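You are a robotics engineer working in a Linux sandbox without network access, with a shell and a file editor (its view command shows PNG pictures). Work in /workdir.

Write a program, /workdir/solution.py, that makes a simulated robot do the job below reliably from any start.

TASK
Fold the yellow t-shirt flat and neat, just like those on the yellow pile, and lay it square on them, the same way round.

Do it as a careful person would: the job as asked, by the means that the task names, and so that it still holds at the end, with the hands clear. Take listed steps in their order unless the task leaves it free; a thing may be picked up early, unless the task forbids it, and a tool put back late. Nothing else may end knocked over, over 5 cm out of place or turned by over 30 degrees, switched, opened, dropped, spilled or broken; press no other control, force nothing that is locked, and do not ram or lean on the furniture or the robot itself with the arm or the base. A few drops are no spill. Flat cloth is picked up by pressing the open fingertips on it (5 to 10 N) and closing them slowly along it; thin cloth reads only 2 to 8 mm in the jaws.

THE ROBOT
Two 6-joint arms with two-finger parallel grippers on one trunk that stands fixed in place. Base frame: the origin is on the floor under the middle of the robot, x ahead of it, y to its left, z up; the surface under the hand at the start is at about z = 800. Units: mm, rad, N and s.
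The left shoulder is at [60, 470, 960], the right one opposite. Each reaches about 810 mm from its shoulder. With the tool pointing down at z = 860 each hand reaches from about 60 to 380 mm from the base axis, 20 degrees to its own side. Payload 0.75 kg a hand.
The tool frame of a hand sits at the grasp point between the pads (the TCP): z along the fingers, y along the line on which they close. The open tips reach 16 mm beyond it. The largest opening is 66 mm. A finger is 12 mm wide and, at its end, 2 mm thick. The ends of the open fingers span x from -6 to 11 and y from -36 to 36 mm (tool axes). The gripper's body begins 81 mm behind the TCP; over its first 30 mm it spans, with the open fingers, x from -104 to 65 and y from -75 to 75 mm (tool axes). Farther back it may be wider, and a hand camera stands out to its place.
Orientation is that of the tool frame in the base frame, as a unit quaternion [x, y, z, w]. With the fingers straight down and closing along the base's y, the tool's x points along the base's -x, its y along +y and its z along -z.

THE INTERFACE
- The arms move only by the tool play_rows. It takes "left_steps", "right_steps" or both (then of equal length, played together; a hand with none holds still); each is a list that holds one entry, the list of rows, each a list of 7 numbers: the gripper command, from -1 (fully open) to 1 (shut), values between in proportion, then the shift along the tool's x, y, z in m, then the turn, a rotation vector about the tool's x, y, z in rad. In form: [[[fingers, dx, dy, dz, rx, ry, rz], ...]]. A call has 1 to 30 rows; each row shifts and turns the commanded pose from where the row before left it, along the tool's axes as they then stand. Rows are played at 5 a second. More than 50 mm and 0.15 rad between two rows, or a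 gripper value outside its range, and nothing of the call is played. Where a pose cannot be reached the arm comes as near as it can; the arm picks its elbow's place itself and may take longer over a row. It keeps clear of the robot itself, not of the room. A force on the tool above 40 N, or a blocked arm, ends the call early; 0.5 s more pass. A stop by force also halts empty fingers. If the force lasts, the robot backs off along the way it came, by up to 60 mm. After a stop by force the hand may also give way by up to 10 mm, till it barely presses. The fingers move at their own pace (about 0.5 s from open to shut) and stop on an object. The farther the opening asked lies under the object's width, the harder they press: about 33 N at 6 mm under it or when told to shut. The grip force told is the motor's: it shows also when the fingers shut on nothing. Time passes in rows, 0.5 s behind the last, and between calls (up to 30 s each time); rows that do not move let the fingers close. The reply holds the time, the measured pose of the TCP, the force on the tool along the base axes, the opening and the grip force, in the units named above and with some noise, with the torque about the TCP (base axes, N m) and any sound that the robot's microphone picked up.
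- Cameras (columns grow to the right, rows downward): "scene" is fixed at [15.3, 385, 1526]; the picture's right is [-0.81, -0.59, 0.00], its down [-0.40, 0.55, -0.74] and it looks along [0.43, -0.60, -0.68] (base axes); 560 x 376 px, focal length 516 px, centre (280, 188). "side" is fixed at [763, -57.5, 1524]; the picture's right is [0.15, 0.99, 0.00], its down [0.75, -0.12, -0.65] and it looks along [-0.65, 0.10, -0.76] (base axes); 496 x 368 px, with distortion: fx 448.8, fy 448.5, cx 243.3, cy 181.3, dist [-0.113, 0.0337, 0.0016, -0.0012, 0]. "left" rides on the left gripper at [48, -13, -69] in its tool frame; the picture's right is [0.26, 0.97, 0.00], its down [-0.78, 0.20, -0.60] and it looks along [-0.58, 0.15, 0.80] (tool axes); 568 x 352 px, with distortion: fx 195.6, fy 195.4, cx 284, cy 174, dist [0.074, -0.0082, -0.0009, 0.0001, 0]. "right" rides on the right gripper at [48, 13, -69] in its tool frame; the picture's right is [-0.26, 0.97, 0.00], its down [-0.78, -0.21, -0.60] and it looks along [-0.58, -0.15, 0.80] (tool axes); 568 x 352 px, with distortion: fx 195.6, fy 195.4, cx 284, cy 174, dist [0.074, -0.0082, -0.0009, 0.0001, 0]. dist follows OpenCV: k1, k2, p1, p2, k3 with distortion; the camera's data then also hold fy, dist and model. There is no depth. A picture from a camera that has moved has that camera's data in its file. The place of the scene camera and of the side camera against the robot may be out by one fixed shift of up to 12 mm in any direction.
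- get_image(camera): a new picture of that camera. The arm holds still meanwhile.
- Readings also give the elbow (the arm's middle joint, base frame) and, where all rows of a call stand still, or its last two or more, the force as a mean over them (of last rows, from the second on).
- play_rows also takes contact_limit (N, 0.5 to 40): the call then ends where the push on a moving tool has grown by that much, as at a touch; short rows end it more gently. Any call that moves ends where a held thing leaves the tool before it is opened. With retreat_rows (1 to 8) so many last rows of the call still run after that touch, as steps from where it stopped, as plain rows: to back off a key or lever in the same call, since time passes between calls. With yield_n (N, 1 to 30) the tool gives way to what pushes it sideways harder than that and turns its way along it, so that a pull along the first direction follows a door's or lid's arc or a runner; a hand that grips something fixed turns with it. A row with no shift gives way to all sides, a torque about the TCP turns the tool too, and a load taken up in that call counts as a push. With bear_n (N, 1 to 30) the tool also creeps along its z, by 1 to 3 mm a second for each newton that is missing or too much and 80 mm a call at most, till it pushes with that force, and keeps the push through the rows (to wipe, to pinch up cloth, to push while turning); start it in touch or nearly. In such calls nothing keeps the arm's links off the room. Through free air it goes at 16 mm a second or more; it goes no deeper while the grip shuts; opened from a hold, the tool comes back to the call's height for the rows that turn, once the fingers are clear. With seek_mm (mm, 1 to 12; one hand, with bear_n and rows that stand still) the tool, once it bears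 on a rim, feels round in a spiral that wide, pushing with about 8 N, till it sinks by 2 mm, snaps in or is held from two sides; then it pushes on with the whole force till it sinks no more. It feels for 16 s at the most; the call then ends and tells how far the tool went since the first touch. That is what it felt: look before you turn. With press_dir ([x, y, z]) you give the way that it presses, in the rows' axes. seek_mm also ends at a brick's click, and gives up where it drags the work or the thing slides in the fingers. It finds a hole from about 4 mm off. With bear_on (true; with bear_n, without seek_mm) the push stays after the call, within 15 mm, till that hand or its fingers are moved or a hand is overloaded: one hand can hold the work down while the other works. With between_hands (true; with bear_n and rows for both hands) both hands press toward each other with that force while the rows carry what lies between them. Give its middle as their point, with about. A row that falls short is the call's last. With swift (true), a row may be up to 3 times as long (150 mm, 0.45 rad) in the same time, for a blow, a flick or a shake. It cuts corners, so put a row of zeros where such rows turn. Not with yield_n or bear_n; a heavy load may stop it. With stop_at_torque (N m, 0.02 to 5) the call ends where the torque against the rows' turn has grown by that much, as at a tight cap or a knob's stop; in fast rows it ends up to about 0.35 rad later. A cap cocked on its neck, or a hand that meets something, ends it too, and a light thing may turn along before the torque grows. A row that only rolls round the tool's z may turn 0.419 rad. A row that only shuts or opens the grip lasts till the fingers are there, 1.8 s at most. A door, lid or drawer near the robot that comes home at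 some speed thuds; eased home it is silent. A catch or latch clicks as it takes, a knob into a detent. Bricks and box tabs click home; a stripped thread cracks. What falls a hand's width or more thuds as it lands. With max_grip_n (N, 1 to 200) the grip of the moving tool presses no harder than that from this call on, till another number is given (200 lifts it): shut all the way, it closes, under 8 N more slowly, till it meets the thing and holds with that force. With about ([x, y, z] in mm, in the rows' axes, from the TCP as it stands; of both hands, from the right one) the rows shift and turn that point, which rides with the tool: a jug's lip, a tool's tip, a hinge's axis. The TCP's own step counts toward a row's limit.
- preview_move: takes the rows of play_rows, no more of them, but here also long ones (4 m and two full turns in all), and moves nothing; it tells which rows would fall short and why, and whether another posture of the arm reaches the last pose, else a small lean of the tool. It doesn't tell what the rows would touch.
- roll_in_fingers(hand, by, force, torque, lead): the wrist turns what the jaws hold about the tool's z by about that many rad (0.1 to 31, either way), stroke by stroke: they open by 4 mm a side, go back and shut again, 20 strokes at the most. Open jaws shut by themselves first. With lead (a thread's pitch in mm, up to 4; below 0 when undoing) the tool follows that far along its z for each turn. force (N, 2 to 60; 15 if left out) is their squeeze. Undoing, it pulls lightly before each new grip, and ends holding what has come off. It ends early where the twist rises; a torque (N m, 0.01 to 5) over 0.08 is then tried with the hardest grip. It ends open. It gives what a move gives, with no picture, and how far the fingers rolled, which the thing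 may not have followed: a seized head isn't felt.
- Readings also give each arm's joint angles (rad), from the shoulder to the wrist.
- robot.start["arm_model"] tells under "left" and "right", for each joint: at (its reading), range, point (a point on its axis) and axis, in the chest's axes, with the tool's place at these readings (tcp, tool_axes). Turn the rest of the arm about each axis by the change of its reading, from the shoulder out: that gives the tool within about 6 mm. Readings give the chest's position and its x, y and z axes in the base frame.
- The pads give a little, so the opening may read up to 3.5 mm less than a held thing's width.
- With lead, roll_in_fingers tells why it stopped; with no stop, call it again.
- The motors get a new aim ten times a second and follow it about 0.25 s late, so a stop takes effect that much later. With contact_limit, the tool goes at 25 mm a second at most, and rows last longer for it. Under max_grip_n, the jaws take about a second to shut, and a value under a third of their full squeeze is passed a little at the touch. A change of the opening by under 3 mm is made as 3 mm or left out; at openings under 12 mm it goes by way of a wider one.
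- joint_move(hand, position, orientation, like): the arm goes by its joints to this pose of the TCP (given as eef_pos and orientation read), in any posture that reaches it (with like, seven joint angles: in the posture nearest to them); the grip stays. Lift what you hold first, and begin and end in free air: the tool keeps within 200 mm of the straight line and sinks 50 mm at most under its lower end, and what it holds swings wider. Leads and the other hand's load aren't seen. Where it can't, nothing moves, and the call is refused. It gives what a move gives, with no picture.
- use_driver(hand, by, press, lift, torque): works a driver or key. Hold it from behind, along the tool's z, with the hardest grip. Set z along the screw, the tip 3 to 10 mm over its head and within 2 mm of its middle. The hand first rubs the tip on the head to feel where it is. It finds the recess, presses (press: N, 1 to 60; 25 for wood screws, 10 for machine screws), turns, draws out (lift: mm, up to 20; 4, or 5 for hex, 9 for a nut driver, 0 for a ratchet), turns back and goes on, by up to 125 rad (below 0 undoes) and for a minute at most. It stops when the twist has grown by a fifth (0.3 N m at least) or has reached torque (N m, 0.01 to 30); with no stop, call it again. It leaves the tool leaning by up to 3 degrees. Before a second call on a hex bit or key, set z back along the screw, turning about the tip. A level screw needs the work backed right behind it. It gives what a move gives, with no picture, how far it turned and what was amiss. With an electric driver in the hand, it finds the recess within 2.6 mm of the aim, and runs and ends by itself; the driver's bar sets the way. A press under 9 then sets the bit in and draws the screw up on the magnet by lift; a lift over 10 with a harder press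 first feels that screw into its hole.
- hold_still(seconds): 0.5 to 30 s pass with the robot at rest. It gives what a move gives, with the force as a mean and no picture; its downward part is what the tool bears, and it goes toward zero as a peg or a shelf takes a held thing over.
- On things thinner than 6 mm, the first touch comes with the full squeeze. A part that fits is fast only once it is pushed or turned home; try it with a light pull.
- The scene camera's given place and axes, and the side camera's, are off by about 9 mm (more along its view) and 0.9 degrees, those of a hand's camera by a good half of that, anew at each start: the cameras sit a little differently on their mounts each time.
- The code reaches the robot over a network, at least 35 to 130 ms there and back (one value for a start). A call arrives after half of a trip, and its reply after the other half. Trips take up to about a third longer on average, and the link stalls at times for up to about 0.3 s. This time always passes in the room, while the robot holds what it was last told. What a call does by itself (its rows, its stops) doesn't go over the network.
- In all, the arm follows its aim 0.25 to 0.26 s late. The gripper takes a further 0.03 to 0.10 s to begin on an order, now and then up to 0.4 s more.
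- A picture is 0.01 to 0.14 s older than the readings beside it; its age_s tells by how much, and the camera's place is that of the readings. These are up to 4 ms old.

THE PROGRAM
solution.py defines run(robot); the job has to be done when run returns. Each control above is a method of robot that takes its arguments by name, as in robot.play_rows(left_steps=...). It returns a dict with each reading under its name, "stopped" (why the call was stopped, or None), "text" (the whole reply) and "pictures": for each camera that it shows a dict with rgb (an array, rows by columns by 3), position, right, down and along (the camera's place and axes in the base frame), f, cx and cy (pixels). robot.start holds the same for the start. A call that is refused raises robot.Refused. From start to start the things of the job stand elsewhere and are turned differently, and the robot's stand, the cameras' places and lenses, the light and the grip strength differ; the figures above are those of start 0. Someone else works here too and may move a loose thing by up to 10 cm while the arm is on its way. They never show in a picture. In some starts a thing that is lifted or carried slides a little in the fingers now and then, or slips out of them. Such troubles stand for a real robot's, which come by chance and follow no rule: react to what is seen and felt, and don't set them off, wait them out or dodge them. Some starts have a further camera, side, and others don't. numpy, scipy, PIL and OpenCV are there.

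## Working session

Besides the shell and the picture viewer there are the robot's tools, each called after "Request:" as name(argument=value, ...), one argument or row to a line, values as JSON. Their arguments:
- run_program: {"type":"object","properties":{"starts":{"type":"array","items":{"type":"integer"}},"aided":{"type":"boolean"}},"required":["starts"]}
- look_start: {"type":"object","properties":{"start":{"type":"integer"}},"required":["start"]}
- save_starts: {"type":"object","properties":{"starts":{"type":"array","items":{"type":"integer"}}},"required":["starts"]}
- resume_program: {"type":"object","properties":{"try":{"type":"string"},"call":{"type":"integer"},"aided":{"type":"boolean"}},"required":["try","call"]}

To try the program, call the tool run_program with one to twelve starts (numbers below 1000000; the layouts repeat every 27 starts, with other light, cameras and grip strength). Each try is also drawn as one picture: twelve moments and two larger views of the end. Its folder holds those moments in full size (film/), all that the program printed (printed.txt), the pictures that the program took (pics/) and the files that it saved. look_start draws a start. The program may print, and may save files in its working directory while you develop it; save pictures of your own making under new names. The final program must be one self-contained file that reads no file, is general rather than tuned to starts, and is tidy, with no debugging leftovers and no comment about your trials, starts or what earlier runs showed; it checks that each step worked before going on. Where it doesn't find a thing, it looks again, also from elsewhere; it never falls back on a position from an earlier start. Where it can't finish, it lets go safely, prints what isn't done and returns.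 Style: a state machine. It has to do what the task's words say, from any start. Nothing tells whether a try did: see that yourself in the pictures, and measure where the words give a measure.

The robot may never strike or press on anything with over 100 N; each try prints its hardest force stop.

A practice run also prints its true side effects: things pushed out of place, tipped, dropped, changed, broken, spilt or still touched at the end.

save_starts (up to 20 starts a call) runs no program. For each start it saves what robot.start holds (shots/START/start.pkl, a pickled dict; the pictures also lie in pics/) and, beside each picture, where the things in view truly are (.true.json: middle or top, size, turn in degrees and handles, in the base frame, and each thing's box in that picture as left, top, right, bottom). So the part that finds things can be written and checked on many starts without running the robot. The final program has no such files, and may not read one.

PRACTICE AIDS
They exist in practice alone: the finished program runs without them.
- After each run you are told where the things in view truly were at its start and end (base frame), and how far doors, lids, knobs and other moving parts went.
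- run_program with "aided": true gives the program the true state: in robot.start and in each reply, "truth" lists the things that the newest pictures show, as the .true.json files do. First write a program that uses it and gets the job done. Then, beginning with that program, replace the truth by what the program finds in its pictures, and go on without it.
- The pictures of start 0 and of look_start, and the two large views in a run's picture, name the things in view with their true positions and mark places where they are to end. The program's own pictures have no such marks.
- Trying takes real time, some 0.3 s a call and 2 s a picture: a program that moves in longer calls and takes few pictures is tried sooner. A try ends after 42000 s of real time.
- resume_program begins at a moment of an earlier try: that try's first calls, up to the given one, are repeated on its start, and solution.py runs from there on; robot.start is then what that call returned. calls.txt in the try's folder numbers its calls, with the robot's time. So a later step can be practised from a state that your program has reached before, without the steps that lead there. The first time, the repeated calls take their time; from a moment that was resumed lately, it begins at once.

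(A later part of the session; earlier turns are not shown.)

```bash
cd /workdir && wc -l src/*.py solution.py && ls runs
```

```text
   127 src/a_geom.py
   139 src/b_view.py
   277 src/c_sight.py
   494 src/d_arms.py
   592 src/e_job.py
  1720 solution.py
  3349 total
002_start1
004_start0
005_start0
006_start0
006_start21
006_start4
007_start0
007_start1
007_start11
007_start13
007_start14
007_start2
007_start4
007_start5
007_start6
007_start7
007_start8
007_start9
008_start0
008_start1
008_start12
008_start19
008_start2
008_start3
008_start4
008_start7
009_start0
009_start1
009_start11
009_start18
009_start2
009_start4
009_start5
009_start7
010_start13
010_start14
010_start15
010_start16
010_start18
010_start19
010_start8
010_start9
011_start0
011_start1
011_start2
012_start0
012_start1
012_start2
012_start5
013_start9
014_start9
015_start9
016_start9
017_start9
018_start9
019_start9
020_start9
021_start27
021_start28
021_start32
021_start39
021_start40
021_start45
021_start48
021_start51
022_start50
022_start54
022_start55
022_start57
022_start63
022_start66
022_start72
022_start75
023_start66
024_start10
024_start13
024_start19
024_start3
024_start50
024_start63
024_start75
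024_start8
025_start1
025_start12
025_start21
025_start25
025_start26
025_start4
025_start6
025_start9
026_start1
026_start12
026_start18
026_start20
026_start21
026_start25
026_start3
026_start6
```

```bash
cd /workdir && cat src/e_job.py
```

```text
# ---------------------------------------------------------------- the job

FOLDED_WIDTH, FOLDED_LENGTH = 215.0, 244.0
FLAP = (BODY_WIDTH - FOLDED_WIDTH) / 2
PILE_TOP = TABLE + 50
HEAP_AREA = 70000.0
TIME_LIMIT, MOST_TROUBLES = 900.0, 16

# Where the hands hold a side, in its own axes.
CORNER_HOLD, CUFF_HOLD = np.array([20.0, -26.0]), CUFF_TOP - (7.0, 29.0)
# Trailing a shirt that hangs by one end: how far the hand is to its own side, how high, and how it leans.
TRAIL = ((0, 575, 80), (90, 520, 65), (230, 400, 40), (360, 275, 15))
# Laying a shirt that hangs by one side; first the hem's hand, then the cuff's.
# Lifting it and lowering it before the bench: how far the hands are beyond the bench's edge, and how high.
HOIST = (((130, 290), (150, 300)), ((40, 500), (40, 525)))
LOWER = (((-45, 480), (-45, 515)), ((-45, 150), (-45, 205)))
# Drawing it over the edge, then dropping that side or folding it in: how far the hands are beyond the fold, and how high.
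DRAW = (((-280, 135), (-270, 200)), ((-50, 140), (25, 215)))
DROP = (((0, 75), (45, 140)), ((18, 32), (55, 90)))
TUCK = (((-2, 70), (38, 128)), ((3, 42), (5, 112)), ((-11, 35), (-55, 85)), ((-27, 26), (-108, 30)))
# Laying the folded shirt: the hands' distance from its fold and their height, as shares of its length, and how far it is over.
LAY = ((0.02, 0.97, 0.5), (0.28, 0.8, 0.6), (0.58, 0.55, 0.72), (0.84, 0.3, 0.85), (1.0, 0.13, 0.95))


def farthest_left(x):
    """How far to the left the right hand can hold cloth up."""
    return SHOULDER['right'][1] + np.sqrt(765.0 ** 2 - (x - SHOULDER['right'][0]) ** 2)


def skew_of(along):
    """How far a shirt is turned from lying across the bench with its collar to the right."""
    return wrap(heading(along) + 90)


class Job:
    """The state machine: each state is a method that returns the next one's name, or raises Trouble."""

    def __init__(self, robot):
        self.arms = Arms(robot)
        self.edge = None
        self.shirt = self.box = self.side = self.cuff = None
        self.board = self.home = self.pile = None
        self.holder, self.holds_end, self.hang = 'right', True, 1.0
        self.face_up = self.tucked = self.fetched = self.stacked = False
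        self.lays = self.crossings = self.troubles = 0
        self.failed, self.missed = None, []

    def run(self):
        state = 'calibrate'
        while state != 'done':
            state = self.step(state)

    def step(self, state):
        if state != 'give_up' and not self.stacked and self.arms.reading['time_s'] > TIME_LIMIT:
            return 'give_up'
        try:
            return getattr(self, state)()
        except Trouble as trouble:
            print(f'{state}: {trouble}')
            self.arms.forget_queue()
            self.failed, self.troubles = state, self.troubles + 1
            return 'recover' if self.troubles < MOST_TROUBLES else 'give_up'

    # ------------------------------------------------------------ looking

    def survey(self, thorough=False, height=TABLE + 4):
        """Looks at the work area, from a second place too where the shirt's outline is hidden."""
        views = []
        for stand in (mirrored(self.edge - 10, 135, 1165, 0, 3), mirrored(self.edge + 110, 200, 1115, -90, 5)):
            views += self.arms.views(stand)
            patches = self.shirt_patches(views)
            if patches and patches[0].hidden < 0.01 and not thorough:
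                break
        return self.find_shirt(views, height)

    def circle(self, hand, place, z, count=3):
        """Views of a place from up to three sides."""
        side = SIDE[hand]
        stands = ((-110.0, 0.0, 0.0), (10.0, 75.0, -90.0), (10.0, -35.0, 80.0))[:count]
        return [self.arms.views({hand: placed(hand, min(place[0] + dx, 560.0), place[1] + side * dy, z, side * yaw)})[0]
                for dx, dy, yaw in stands]

    def shirt_patches(self, views, height=TABLE + 4):
        """The cloth on the bench, leaving out the pile and what it hides."""
        pile = Box(self.board.point(0.0, -60.0), self.board.along, BOARD_LENGTH + 80, BOARD_WIDTH + 90)
        return Sight(views, Grid(self.edge - 40, self.edge + 540, -520, 460, 2.0), height).patches(outside=pile)

    def find_shirt(self, views, height=TABLE + 4):
        patches = self.shirt_patches(views, height)
        if not patches:
            raise Trouble('the shirt is not in view')
        self.shirt = patches[0]
        return self.shirt

    def locate_board(self, near):
        """Finds the board from above a place; where it does not show there, from more sides and farther up."""
        self.arms.to({'left': placed('left', self.edge + 20, 440, 1100)}, FAST)
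        for height, count in ((1150.0, 1), (1170.0, 3), (1260.0, 3)):
            board, match = find_board(self.circle('right', near, height, count), self.grid_round(near))
            if match > 0.35:
                self.board = board
                return
        raise Trouble('the board with the pile is not in view')

    def grid_round(self, place):
        return Grid(self.edge - 140, 850, place[1] - 330, place[1] + 330, 2.0)

    def find_pile(self, top=PILE_TOP - 6):
        """The outline of what lies on the board."""
        self.arms.to({'left': placed('left', self.edge + 20, 440, 1100)}, FAST)
        near = self.board.centre
        patches = Sight(self.circle('right', near, 1150.0), self.grid_round(near), top).patches()
        if not patches:
            raise Trouble('the pile is not in view')
        return min(patches, key=lambda patch: np.linalg.norm(patch.centre - near))

    # ------------------------------------------------------------ spreading the shirt

    def calibrate(self):
        """Looks over the bench from many sides: this tells the arms' offsets, the bench's edge, the pile and the shirt."""
        stands = [(310, 135, 1165, 0, 10), (420, 200, 1090, -90, 0), (420, 200, 1190, -165, 30),
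                  (460, 160, 1000, -30, 0), (400, 240, 1060, 50, 0), (380, 560, 1090, 0, 0)]
        aside = 25 * (self.troubles % 3)
        views = [view for x, y, z, *turned in stands for view in self.arms.views(mirrored(x, y + aside, z + aside, *turned))]
        self.arms.calibration = Calibration()
        if self.arms.calibration.solve(views) < 300:
            raise Trouble('the pictures of the bench do not agree')
        self.board, match = find_board(views, Grid(250, 850, -900, -250, 2.0))
        if match < 0.35:
            raise Trouble('the pile is not in view')
        self.edge = find_edge(views[:8])
        self.find_shirt(views)
        return 'pick_up'

    def handle(self):
        """Which hand picks the crumpled shirt up, and where: by a cuff if one is known, else by the flap that sticks out most."""
        shirt = self.shirt
        flaps = [(end, way) for end, way, _ in shirt.flaps()] + [(shirt.tip(way), way) for way in (-LEFT, -AHEAD, LEFT)]
        if self.cuff is not None:
            flaps.sort(key=lambda flap: np.linalg.norm(flap[0] - self.cuff) > 70)
        for end, way in flaps:
            grasp = Grasp(end - way * 40, way, span=60.0)
            fresh = all(np.linalg.norm(end - missed) > 40 for missed in self.missed)
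            for hand in ('right', 'left'):
                if fresh and grasp.spot[0] > self.edge + 10 and pinch_options(hand, grasp):
                    self.missed.append(end)
                    self.holds_end |= self.cuff is not None and np.linalg.norm(end - self.cuff) <= 70
                    return hand, grasp
        self.missed = []
        raise Trouble('no part of the shirt is within reach')

    def pick_up(self):
        """Pinches the shirt with one hand; a heap gets a look from near by first."""
        arms = self.arms
        if self.shirt.area < HEAP_AREA:
            looker = 'right' if self.shirt.centre[1] < 60 else 'left'
            arms.to(self.aside(OTHER[looker]), FAST)
            self.find_shirt(self.circle(looker, self.shirt.centre, 1070.0))
        self.holder, grasp = self.handle()
        arms.to(self.aside(OTHER[self.holder]), FAST)
        pinch(arms, {self.holder: grasp}, hover=60.0)
        arms.shift([self.holder], rise=150.0, speed=FAST)
        self.turn_flap(grasp)
        self.missed, self.cuff, self.hang = [], None, 1.0
        return 'trail'

    def aside(self, hand):
        return {hand: placed(hand, self.edge + 60, SIDE[hand] * 330, 1100)}

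    def turn_flap(self, grasp):
        """Raises the holding hand over the middle of the bench, turned so that the end it holds points ahead and outward."""
        hand, x = self.holder, self.edge + 150
        yaw = comfortable(hand, (x, SIDE[hand] * 120), self.arms.goal[hand].yaw + SIDE[hand] * 40 - heading(grasp.way))
        self.arms.to({hand: placed(hand, x, SIDE[hand] * 60, 1180, yaw, 30, SHUT)}, FAST)

    def trail(self):
        """Lets the shirt hang from one hand and trails its lowest tip out on the bench."""
        arms, hand, x = self.arms, self.holder, self.edge + 150
        yaw = comfortable(hand, (x, SIDE[hand] * 120), arms.goal[hand].yaw)
        poses = [{hand: placed(hand, x, SIDE[hand] * (aside * self.hang - 30), TABLE + height * self.hang, yaw, lean * self.hang, SHUT)}
                 for aside, height, lean in TRAIL]
        arms.to(self.aside(OTHER[hand]), FAST).to(poses[0], FAST).wait(2).play()
        check_hold(arms, [hand])
        for pose in poses[1:]:
            arms.to(pose, STEADY + 80)
        self.lays = self.crossings = 0
        return 'take_tail'

    def take_tail(self):
        """Pinches the trailing tip, which is one of the shirt's ends, with the other hand."""
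        arms, holder, hand = self.arms, self.holder, OTHER[self.holder]
        views = self.circle(hand, (self.edge + 150, SIDE[hand] * 40), 1060.0, 2)
        check_hold(arms, [holder])
        tail = self.find_shirt(views)
        tip = tail.tip(LEFT * SIDE[hand])
        way = unit(tip - tail.around(tip, 70).mean(0))
        grasp = Grasp(tip - way * 32, way)
        if self.hang > 0.6 and (SIDE[hand] * tip[1] < -130 or not pinch_options(hand, grasp)):
            self.hang *= 0.72
            return 'trail'
        pinch(arms, {hand: grasp})
        check_hold(arms, HANDS)
        arms.shift([hand], rise=60.0)
        if self.holds_end:
            self.holds_end = False
            return 'spread'
        arms.to({holder: arms.goal[holder].at((self.edge + 150, SIDE[holder] * 240), 1060.0)}).wait()
        arms.shift([holder], grip=OPEN).wait(2).shift([holder], LEFT * SIDE[holder] * 80, 60.0)
        self.holder, self.holds_end, self.hang = hand, True, 1.0
        self.turn_flap(grasp)
        return 'trail'

    def spread(self):
        """Draws the shirt taut between the hands and lays it away from the robot."""
        arms = self.arms
        board = max(self.board.point(ahead, BOARD_WIDTH / 2)[1] for ahead in (0.0, BOARD_LENGTH / 2))
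        middle = np.clip(board + 325, -25.0, 0.0)

        def hold(ahead, height, half, slant=0.0):
            return {hand: placed(hand, self.edge + ahead + SIDE[hand] * slant, middle + SIDE[hand] * half, TABLE + height, 0, 10, SHUT)
                    for hand in HANDS}

        arms.to(hold(130, 310, 205), FAST)
        for half in np.arange(232.0, 290.0, 14.0):
            arms.to(hold(90, 390, half), FAST).wait(2).play()
            check_hold(arms, HANDS)
            pull = (arms.force('right')[1] - arms.force('left')[1]) / 2
            if pull > 6.5:
                half -= pull - 4.0
                break
        nearer = 0.3 * max(self.edge - 270, 0.0)
        for ahead, height in ((-35, 365), (90, 255), (245, 160), (355, 32)):
            arms.to(hold(ahead - nearer, height, half, 18.0), STEADY + 60)
        let_go(arms, {hand: LEFT * SIDE[hand] for hand in HANDS}).play()
        return 'assess'

    def within_grasp(self, grasps):
        return all(grasp.spot[0] > self.edge + 8 and pinch_options(hand, grasp) for hand, grasp in grasps.items())

    def assess(self):
        """Looks how the shirt lies and picks the step that brings it on."""
        self.survey(thorough=self.tucked)
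        tucked, self.tucked = self.tucked, False
        hem = find_sides(self.shirt, HEM_LINE, 180.0)[0]
        by_hem = [hem, hem.opposite()] if hem.misfit < 9 else []
        sides = [side for side in find_sides(self.shirt, SIDE_LINE, ARMPIT[0]) if side.misfit < 8] + by_hem
        handy = [side for side in sides if -100 < skew_of(side.along) < 120 and self.within_grasp(self.side_grasps(side))]
        lengthwise = [side for side in by_hem if 45 < skew_of(side.along) < 135 and side.out[1] < 0]
        if lengthwise and self.crossings < 2 and self.within_grasp(self.cross_grasps(lengthwise[0])):
            self.side = lengthwise[0]
            return 'cross'
        if not handy or self.lays > 5:
            self.cuff = min((side.place(CUFF_TOP) for side in sides), key=lambda cuff: cuff[0] + cuff[1], default=None)
            return 'pick_up'
        self.side = handy[0]
        self.face_up = self.shirt.print_near(self.side.place(PRINT), 55)[1] > 0.034
        LOG('   side', np.round([self.side.misfit, skew_of(self.side.along), 1000 * self.shirt.print_near(self.side.place(PRINT), 55)[1]], 1))
        return 'fold_near' if tucked and not self.face_up and self.lies_smooth() else 'lay_flat'

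    def cross_grasps(self, side):
        return {'left': self.side_grasps(side.opposite())['left'], 'right': self.side_grasps(side)['right']}

    def cross(self):
        """Takes a cuff and the hem's corner on the other side: hanging so, the shirt shakes its collar out."""
        self.crossings += 1
        pinch(self.arms, self.cross_grasps(self.side))
        self.arms.shift(HANDS, rise=70.0)
        return 'spread'

    def side_grasps(self, side):
        """How to take a side: the left hand by its hem corner, the right one by its cuff."""
        shirt, skew = self.shirt, skew_of(side.along)
        corner = shirt.tip(unit(side.out - side.along), side.origin, 70)
        cuff = shirt.tip(unit(side.out + 0.22 * side.along), side.place(CUFF_TOP - (30, 0)), 100)
        way = unit(cuff - shirt.around(cuff, 50).mean(0))
        depth = np.clip((self.edge + 12 - cuff[0]) / max(-way[0], 0.1), 30, 55)
        askew = (-20, 90) if left_of(side.out) @ side.along < 0 else (-90, 20)
        return {'left': Grasp(corner + side.place(CORNER_HOLD) - side.origin, side.out, skew - 90, askew=askew),
                'right': Grasp(cuff - way * depth, way, skew + (90 if skew < 45 else -90))}

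    def lay_flat(self):
        """Hangs the shirt by one side and draws it over the bench's edge, which turns it over and smooths it.

        If it comes to lie face down, that side is folded in.
        """
        arms = self.arms
        self.lays += 1
        pinch(arms, self.side_grasps(self.side))
        yaws = {hand: arms.goal[hand].yaw - skew_of(self.side.along) for hand in HANDS}
        fold = min(self.edge + 376, 712.0)

        def move(rows, start, speed, lean=20.0, middle=-5.0, taut=4.0):
< truncated lines 295-329 >
...ck_inset(fold)
        depths = -fold.local(self.side.place([(0.0, 0.0), ARMPIT]))[:, 1]
        hem = self.shirt.profile(-fold.along, fold.place((60.0, 0.0)), np.arange(15.0, depths[0] - 12, 5.0))
        slant = np.ptp(hem) if len(hem) else np.inf
        corner = np.linalg.norm(self.shirt.outline - self.side.origin, axis=1).min()
        LOG('   smooth', np.round([self.side.misfit, skew_of(fold.along), fold.misfit, inset, collar, *depths, slant, corner, self.shirt.box(fold.along).length], 1))
        return (abs(skew_of(fold.along)) < 25 and fold.misfit < 16 and collar < 5 and abs(inset - FOLDED_WIDTH / 2 - 3) < 22
                and np.abs(depths - BODY_WIDTH + FLAP).max() < 36 and slant < 22 and corner < 22)

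    def fold_near(self):
        """Draws the shirt nearer and square to the bench, and folds the near side in, a little farther at the hem."""
        arms, fold = self.arms, self.far_fold()
        widths = {'left': FOLDED_WIDTH - 9, 'right': np.clip(2 * self.neck_inset(fold)[0], FOLDED_WIDTH + 3, FOLDED_WIDTH + 7)}
        spots = {hand: fold.local(spot) for hand, spot in pinch(arms, self.side_grasps(self.side)).items()}
        far = max(self.edge + 235, 540.0)
        hem = farthest_left(far - 186) - 106
        drawn = {hand: Pose(far + spots[hand][1], hem + spots['left'][0] - spots[hand][0], TABLE + 25 + 20 * (hand == 'right'),
                            arms.goal[hand].yaw - skew_of(fold.along), grip=SHUT) for hand in HANDS}
        arms.shift(HANDS, rise=32.0)
        arms.to(drawn, STEADY - 60).wait().play()
        check_hold(arms, HANDS)
        flap = {hand: -spots[hand][1] - widths[hand] for hand in HANDS}
        line = {hand: arms.actual(hand).x + flap[hand] for hand in HANDS}
        for share, height, lean in ((-0.5, 0.6, 0), (0.1, 0.75, -10), (0.65, 0.48, -25), (1.0, 0.0, -30)):
            arms.to({hand: drawn[hand]._replace(x=line[hand] + share * flap[hand], z=TABLE + 27 + height * flap[hand], lean_x=lean,
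                                                yaw=folded_over(drawn[hand], AHEAD) if share > 0 else drawn[hand].yaw)
                     for hand in HANDS}, STEADY, 2)
        arms.wait().play()
        check_hold(arms, HANDS)
        release_flap(arms, AHEAD).play()
        return 'check_strip'

    def is_square(self, length, slack, height):
        """Whether the shirt lies across the bench and fills a rectangle of this length and of the pile's width."""
        box = self.box = self.survey(True, height).box(-LEFT)
        LOG('   square', box.centre, np.round([skew_of(box.along), box.length, box.width, 100 * self.shirt.area / box.length / box.width], 1))
        return (abs(box.length - length) < slack and abs(box.width - FOLDED_WIDTH - 5) < 24
                and self.shirt.area > 0.85 * box.length * box.width and abs(skew_of(box.along)) < 20)

    def check_strip(self):
        return 'fold_half' if self.is_square(BODY_LENGTH, 30, TABLE + 7) else 'assess'

    def corner(self, way, across, inset):
        """The point of an end of the strip or pack that lies so far inside one of its sides."""
        side = self.shirt.end(across, self.box.centre + way * (self.box.length / 2 - 40))
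        return self.shirt.end(way, side - across * inset)

    def fold_half(self):
        """Lifts the hem by its corners, which draws the strip to the left, and lays it on the shoulders."""
        arms, way, far = self.arms, -self.box.along, left_of(self.box.along)
        spots = pinch(arms, {'left': Grasp(self.corner(way, far, 22.0) - way * 21, way, 0, 45.0, (0, 0), (6.0, 12.0), 6.0),
                             'right': Grasp(self.corner(way, -far, 22.0) - way * 28, way, 0, 50.0, (20, 40), meet=6.0)})
        spots['right'] = spots['right'] + way * 7
        middle, line = (spots['left'] + spots['right']) / 2, spots['left'] - spots['right']
        xs = {hand: middle[0] + SIDE[hand] * (np.linalg.norm(line) + 3) / 2 for hand in HANDS}
        held = {hand: arms.goal[hand]._replace(yaw=arms.goal[hand].yaw - heading(line)) for hand in HANDS}
        top = farthest_left(xs['right'])

        def hold(y, height, share, ahead=0.0):
            return {hand: pose.at((xs[hand] + ahead, y), TABLE + height, yaw=pose.yaw + share * (folded_over(pose, LEFT) - pose.yaw))
                    for hand, pose in held.items()}

        arms.shift(HANDS, rise=40.0)
        arms.to(hold((middle[1] + top) / 2, 170, 0.3)).to(hold(top, 315, 0.5)).wait().play()
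        check_hold(arms, HANDS)
        for back, height, share in ((0, 255, 0.5), (70, 180, 0.6), (130, 125, 0.8)):
            arms.to(hold(top - back, height, share), STEADY - 40)
        arms.wait().play()
        check_hold(arms, HANDS)
        collar, side = self.shoulders(np.array([middle[0], top - 258]))
        ahead = np.clip(side - 21 - xs['left'], -10, 10)
        LOG('   collar', collar, 'expected', top - 258, 'side', side, 'ahead', ahead)
        arms.to(hold(collar + 101, 85, 0.9, ahead), SLOW + 40).to(hold(collar + 65, 48, 1.0, ahead), SLOW).wait().play()
        check_hold(arms, HANDS)
        release_flap(arms, -LEFT).play()
        return 'check_pack'

    def shoulders(self, near):
        """The y of the collar's tips and the x of the far side behind them, seen past the hem that the hands hold."""
        grid = Grid(near[0] - 160, near[0] + 160, near[1] - 80, near[1] + 100, 2.0)
        patches = Sight([self.arms.view(hand) for hand in HANDS], grid, TABLE + 7).patches(1500.0)
        if not patches:
            raise Trouble('the shoulders are not in view')
        collar = patches[0].outline[:, 1].min()
        return collar, near[0] + np.median(patches[0].profile(AHEAD, (near[0], collar), np.arange(32.0, 60.0, 4.0)))

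    def check_pack(self):
        if self.is_square(FOLDED_LENGTH + 10, 24, TABLE + 13):
            return 'fetch_pile'
        return 'clear_pile' if self.fetched else 'assess'

    # ------------------------------------------------------------ stacking

    def slide_board(self, goal, slack, leftmost=-60.0):
        """Pushes the board, looking after each push, until it lies at a goal (x, y, heading)."""
        for _ in range(8):
            push = plan_push(self.board, np.array(goal), slack, self.edge, leftmost)
            LOG('   board', self.board.centre, round(heading(self.board.along)), 'goal', np.array(goal), 'push', push and np.array(push[3:]), push and push.board())
            if push is None:
                return
            push_board(self.arms, push, self.edge)
            self.locate_board(push.board()[:2])
        raise Trouble('the board with the pile does not go to its place')

    def slide_home(self):
        self.slide_board((*self.home.centre, heading(self.home.along)), (28.0, 28.0, 17.0))
        self.fetched = False

    def fetch_pile(self):
        """Slides the board with the pile to where both hands reach it."""
        self.locate_board(self.board.centre)
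        if not self.fetched:
            self.home, self.fetched = self.board, True
        collar = self.shirt.outline[:, 1].min()
        y = collar - 40 - BOARD_WIDTH / 2
        x = np.clip(395 + 1.5 * (y + 205), self.edge + 50, max(self.edge + 50, 395))
        self.slide_board((x, y, 0.0), (20.0, 13.0, 10.0), collar - 25)
        self.pile = self.find_pile().box(self.board.along)
        return 'stack'

    def stack(self):
        """Lifts the folded shirt by the corners of its open end and lays it on the pile, face up."""
        arms, pack, pile = self.arms, self.box, self.pile
        far = left_of(pack.along)
        end = self.corner(pack.along, far, 38.0) - pack.along * 46
        near = self.shirt.end(-far, end - far * 100) + far * 40
        pull = VARIANT(28.0, 24.0)
        spots = pinch(arms, {'left': Grasp(near, -far, -90, 60.0, (0, 0), (8.0, VARIANT(21.0, 32.0)), -7.0)})
        arms.to({'left': arms.goal['left'].moved(rise=24.0).leaning(far * 46)}).shift(['left'], -far * pull, speed=SLOW / 2).play()
        LOOK(arms)
        spots.update(pinch(arms, {'right': Grasp(end, pack.along, 0, 62.0, (0, 20), (8.0, 21.0), -7.0)}))
        LOOK(arms)
        spots = {'left': spots['left'] + far * (5 - pull), 'right': spots['right']}
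        middle, line = (spots['left'] + spots['right']) / 2, spots['left'] - spots['right']
        hang = pack.length / 2 + (middle - pack.centre) @ pack.along
        fold = pile.point(3 - pack.length / 2, -(middle - pack.centre) @ far - 10)
        twist = wrap(heading(left_of(pile.along)) - heading(line))
        held = dict(arms.goal)

        def hold(place, z, turned, flipped):
            across = direction(heading(line) + twist * turned)
            half = across * (np.linalg.norm(line) / 2 + 2)
            left = held['left'].at(place + half, z, yaw=held['left'].yaw + twist * turned + 180 * flipped)
            right = held['right'].at(place - half, z + 24 * max(flipped - 0.5, 0), yaw=held['right'].yaw + twist * turned)
            return {'left': left.leaning(-across * min(40 + 60 * flipped, 62)),
                    'right': right.leaning(left_of(across) * 66 * (flipped - 0.45))}

        arms.to({hand: pose.at(pose.place, TABLE + 45) for hand, pose in held.items()})
        arms.to(hold(middle - pack.along * 45, TABLE + 150, 0.1, 0.3)).play()
        LOOK(arms)
        arms.to(hold(middle - pack.along * 45, PILE_TOP + hang + 50, 0.3, 0.5))
        arms.to(hold(fold - pile.along * 8, PILE_TOP + hang + 35, 1.0, 0.5), STEADY - 60).wait(2).play()
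        check_hold(arms, HANDS)
        for ahead, height, flipped in LAY:
            arms.to(hold(fold + pile.along * ahead * hang, PILE_TOP + height * hang, 1.0, flipped), SLOW + 20)
        arms.wait().play()
        check_hold(arms, HANDS)
        away = unit(left_of(pile.along) + 0.25 * pile.along)
        arms.to({'left': arms.goal['left']._replace(grip=24.0), 'right': arms.goal['right'].moved(pile.along * 12, grip=30.0)}).wait()
        arms.to({'left': arms.goal['left'].moved(away * 62, 8.0), 'right': arms.goal['right'].moved(pile.along * 44, 24.0)}, SLOW)
        arms.to({'left': arms.goal['left'].moved(away * 40, 70.0), 'right': arms.goal['right'].moved(rise=70.0).leaning((0, 0))}).play()
        return 'inspect'

    def inspect(self):
        """Checks that the shirt shows its print and that nothing of it sticks out over the pile's edges."""
        stack = self.find_pile(PILE_TOP + 10)
        over = self.pile.beyond(stack.outline).max()
        spot, ink = stack.print_near(self.pile.point(-30.0), 70)
        LOG('   inspect', round(over), self.pile.local(spot), round(ink, 3), self.pile, stack.box(self.pile.along))
        self.stacked = over < 28 and ink > 0.025
        return 'put_back' if self.stacked else 'clear_pile'

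    def put_back(self):
        """Slides the board to where it stood."""
        self.locate_board(self.board.centre)
        self.slide_home()
        if not self.stacked:
            return 'assess'
        print('The shirt lies folded on the pile.')
        return 'done'

    # ------------------------------------------------------------ when something went wrong

    def beside_pile(self):
        """Whether the shirt lies on the bench, clear of the board."""
        patches = self.shirt_patches(self.arms.views(mirrored(self.edge - 10, 135, 1165, 0, 3)))
        return bool(patches) and patches[0].area > 25000 and self.board.beyond(patches[0].outline).min() > 5

    def clear_pile(self):
        """Takes the shirt off the pile and the board, so that it can be folded anew."""
        stack = self.find_pile(PILE_TOP)
        if self.beside_pile():
            return 'put_back'
        beyond = self.board.beyond(stack.outline)
        end = stack.outline[np.argmax(beyond)]
        way = unit(end - stack.around(end, 70).mean(0))
        grasp = Grasp(end - way * 32, way)
        if beyond.max() < 80 or end[0] < self.edge or not pinch_options('right', grasp):
            grasp = Grasp(stack.centre, LEFT, span=OPEN, meet=OPEN / 2, floor=PILE_TOP + 8)
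        self.arms.to({'left': placed('left', self.edge + 20, 440, 1100)}, FAST)
        pinch(self.arms, {'right': grasp})
        self.arms.shift(['right'], rise=120.0).play()
        self.set_down(self.free_hands())
        return 'put_back'

    def free_hands(self):
        """Opens the hands and takes them aside, but for one that holds the shirt up; returns that one."""
        arms = self.arms
        raised = [hand for hand in HANDS if arms.goal[hand].grip == SHUT and arms.opening(hand) >= HELD
                  and arms.actual(hand).z > TABLE + 70]
        carrier = raised[-1] if raised else None
        empty = [hand for hand in HANDS if hand != carrier]
        arms.to({hand: arms.goal[hand].moved(rise=6.0, grip=max(arms.goal[hand].grip, 45.0)) for hand in empty}).wait(2)
        arms.to({hand: arms.goal[hand].moved(rise=max(1010 - arms.goal[hand].z, 0.0)) for hand in empty})
        arms.to({hand: placed(hand, 330, SIDE[hand] * 420, 1130) for hand in empty}, FAST)
        if carrier:
            arms.to({carrier: arms.goal[carrier].moved(rise=max(1250 - arms.goal[carrier].z, 0.0))}, FAST)
        arms.play()
        return carrier

    def set_down(self, carrier):
        """Lays the shirt that a hand holds up in the work area and lets it go."""
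        if carrier:
            x, y = 0.7 * self.edge + 245, 90.0 if self.fetched else 0.0
            yaw = comfortable(carrier, (x, y), self.arms.goal[carrier].yaw)
            self.arms.to({carrier: placed(carrier, x, y, 1320, yaw, 70, SHUT)}).wait(2)
            self.arms.to({carrier: placed(carrier, x, y - 20, TABLE + 110, yaw, 30, SHUT)})
            let_go(self.arms, {carrier: -outward(carrier, (x, y))}).play()

    def recover(self):
        """Frees the hands and goes on from what is to be seen."""
        carrier = self.free_hands()
        self.tucked = False
        if carrier and not self.fetched and self.failed not in ('trail', 'take_tail'):
            self.holder, self.holds_end, self.hang = carrier, True, 1.0
            return 'trail'
        self.set_down(carrier)
        if self.shirt is None:
            return 'calibrate'
        if not self.fetched:
            return 'assess'
        self.locate_board(self.board.centre)
        if self.stacked:
            return 'put_back'
        return 'check_pack' if self.beside_pile() else 'clear_pile'

    def give_up(self):
        """Lets go, puts the board back if it can, and tells what is left undone."""
        try:
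            self.set_down(self.free_hands())
            if self.fetched:
                self.locate_board(self.board.centre)
                self.slide_home()
        except Trouble as trouble:
            print(f'give_up: {trouble}')
        if not self.stacked:
            print('Not done: the shirt does not lie folded on the pile.')
        if self.fetched:
            print('Not done: the board with the pile is not back in its place.')
        return 'done'


def run(robot):
    Job(robot).run()
```

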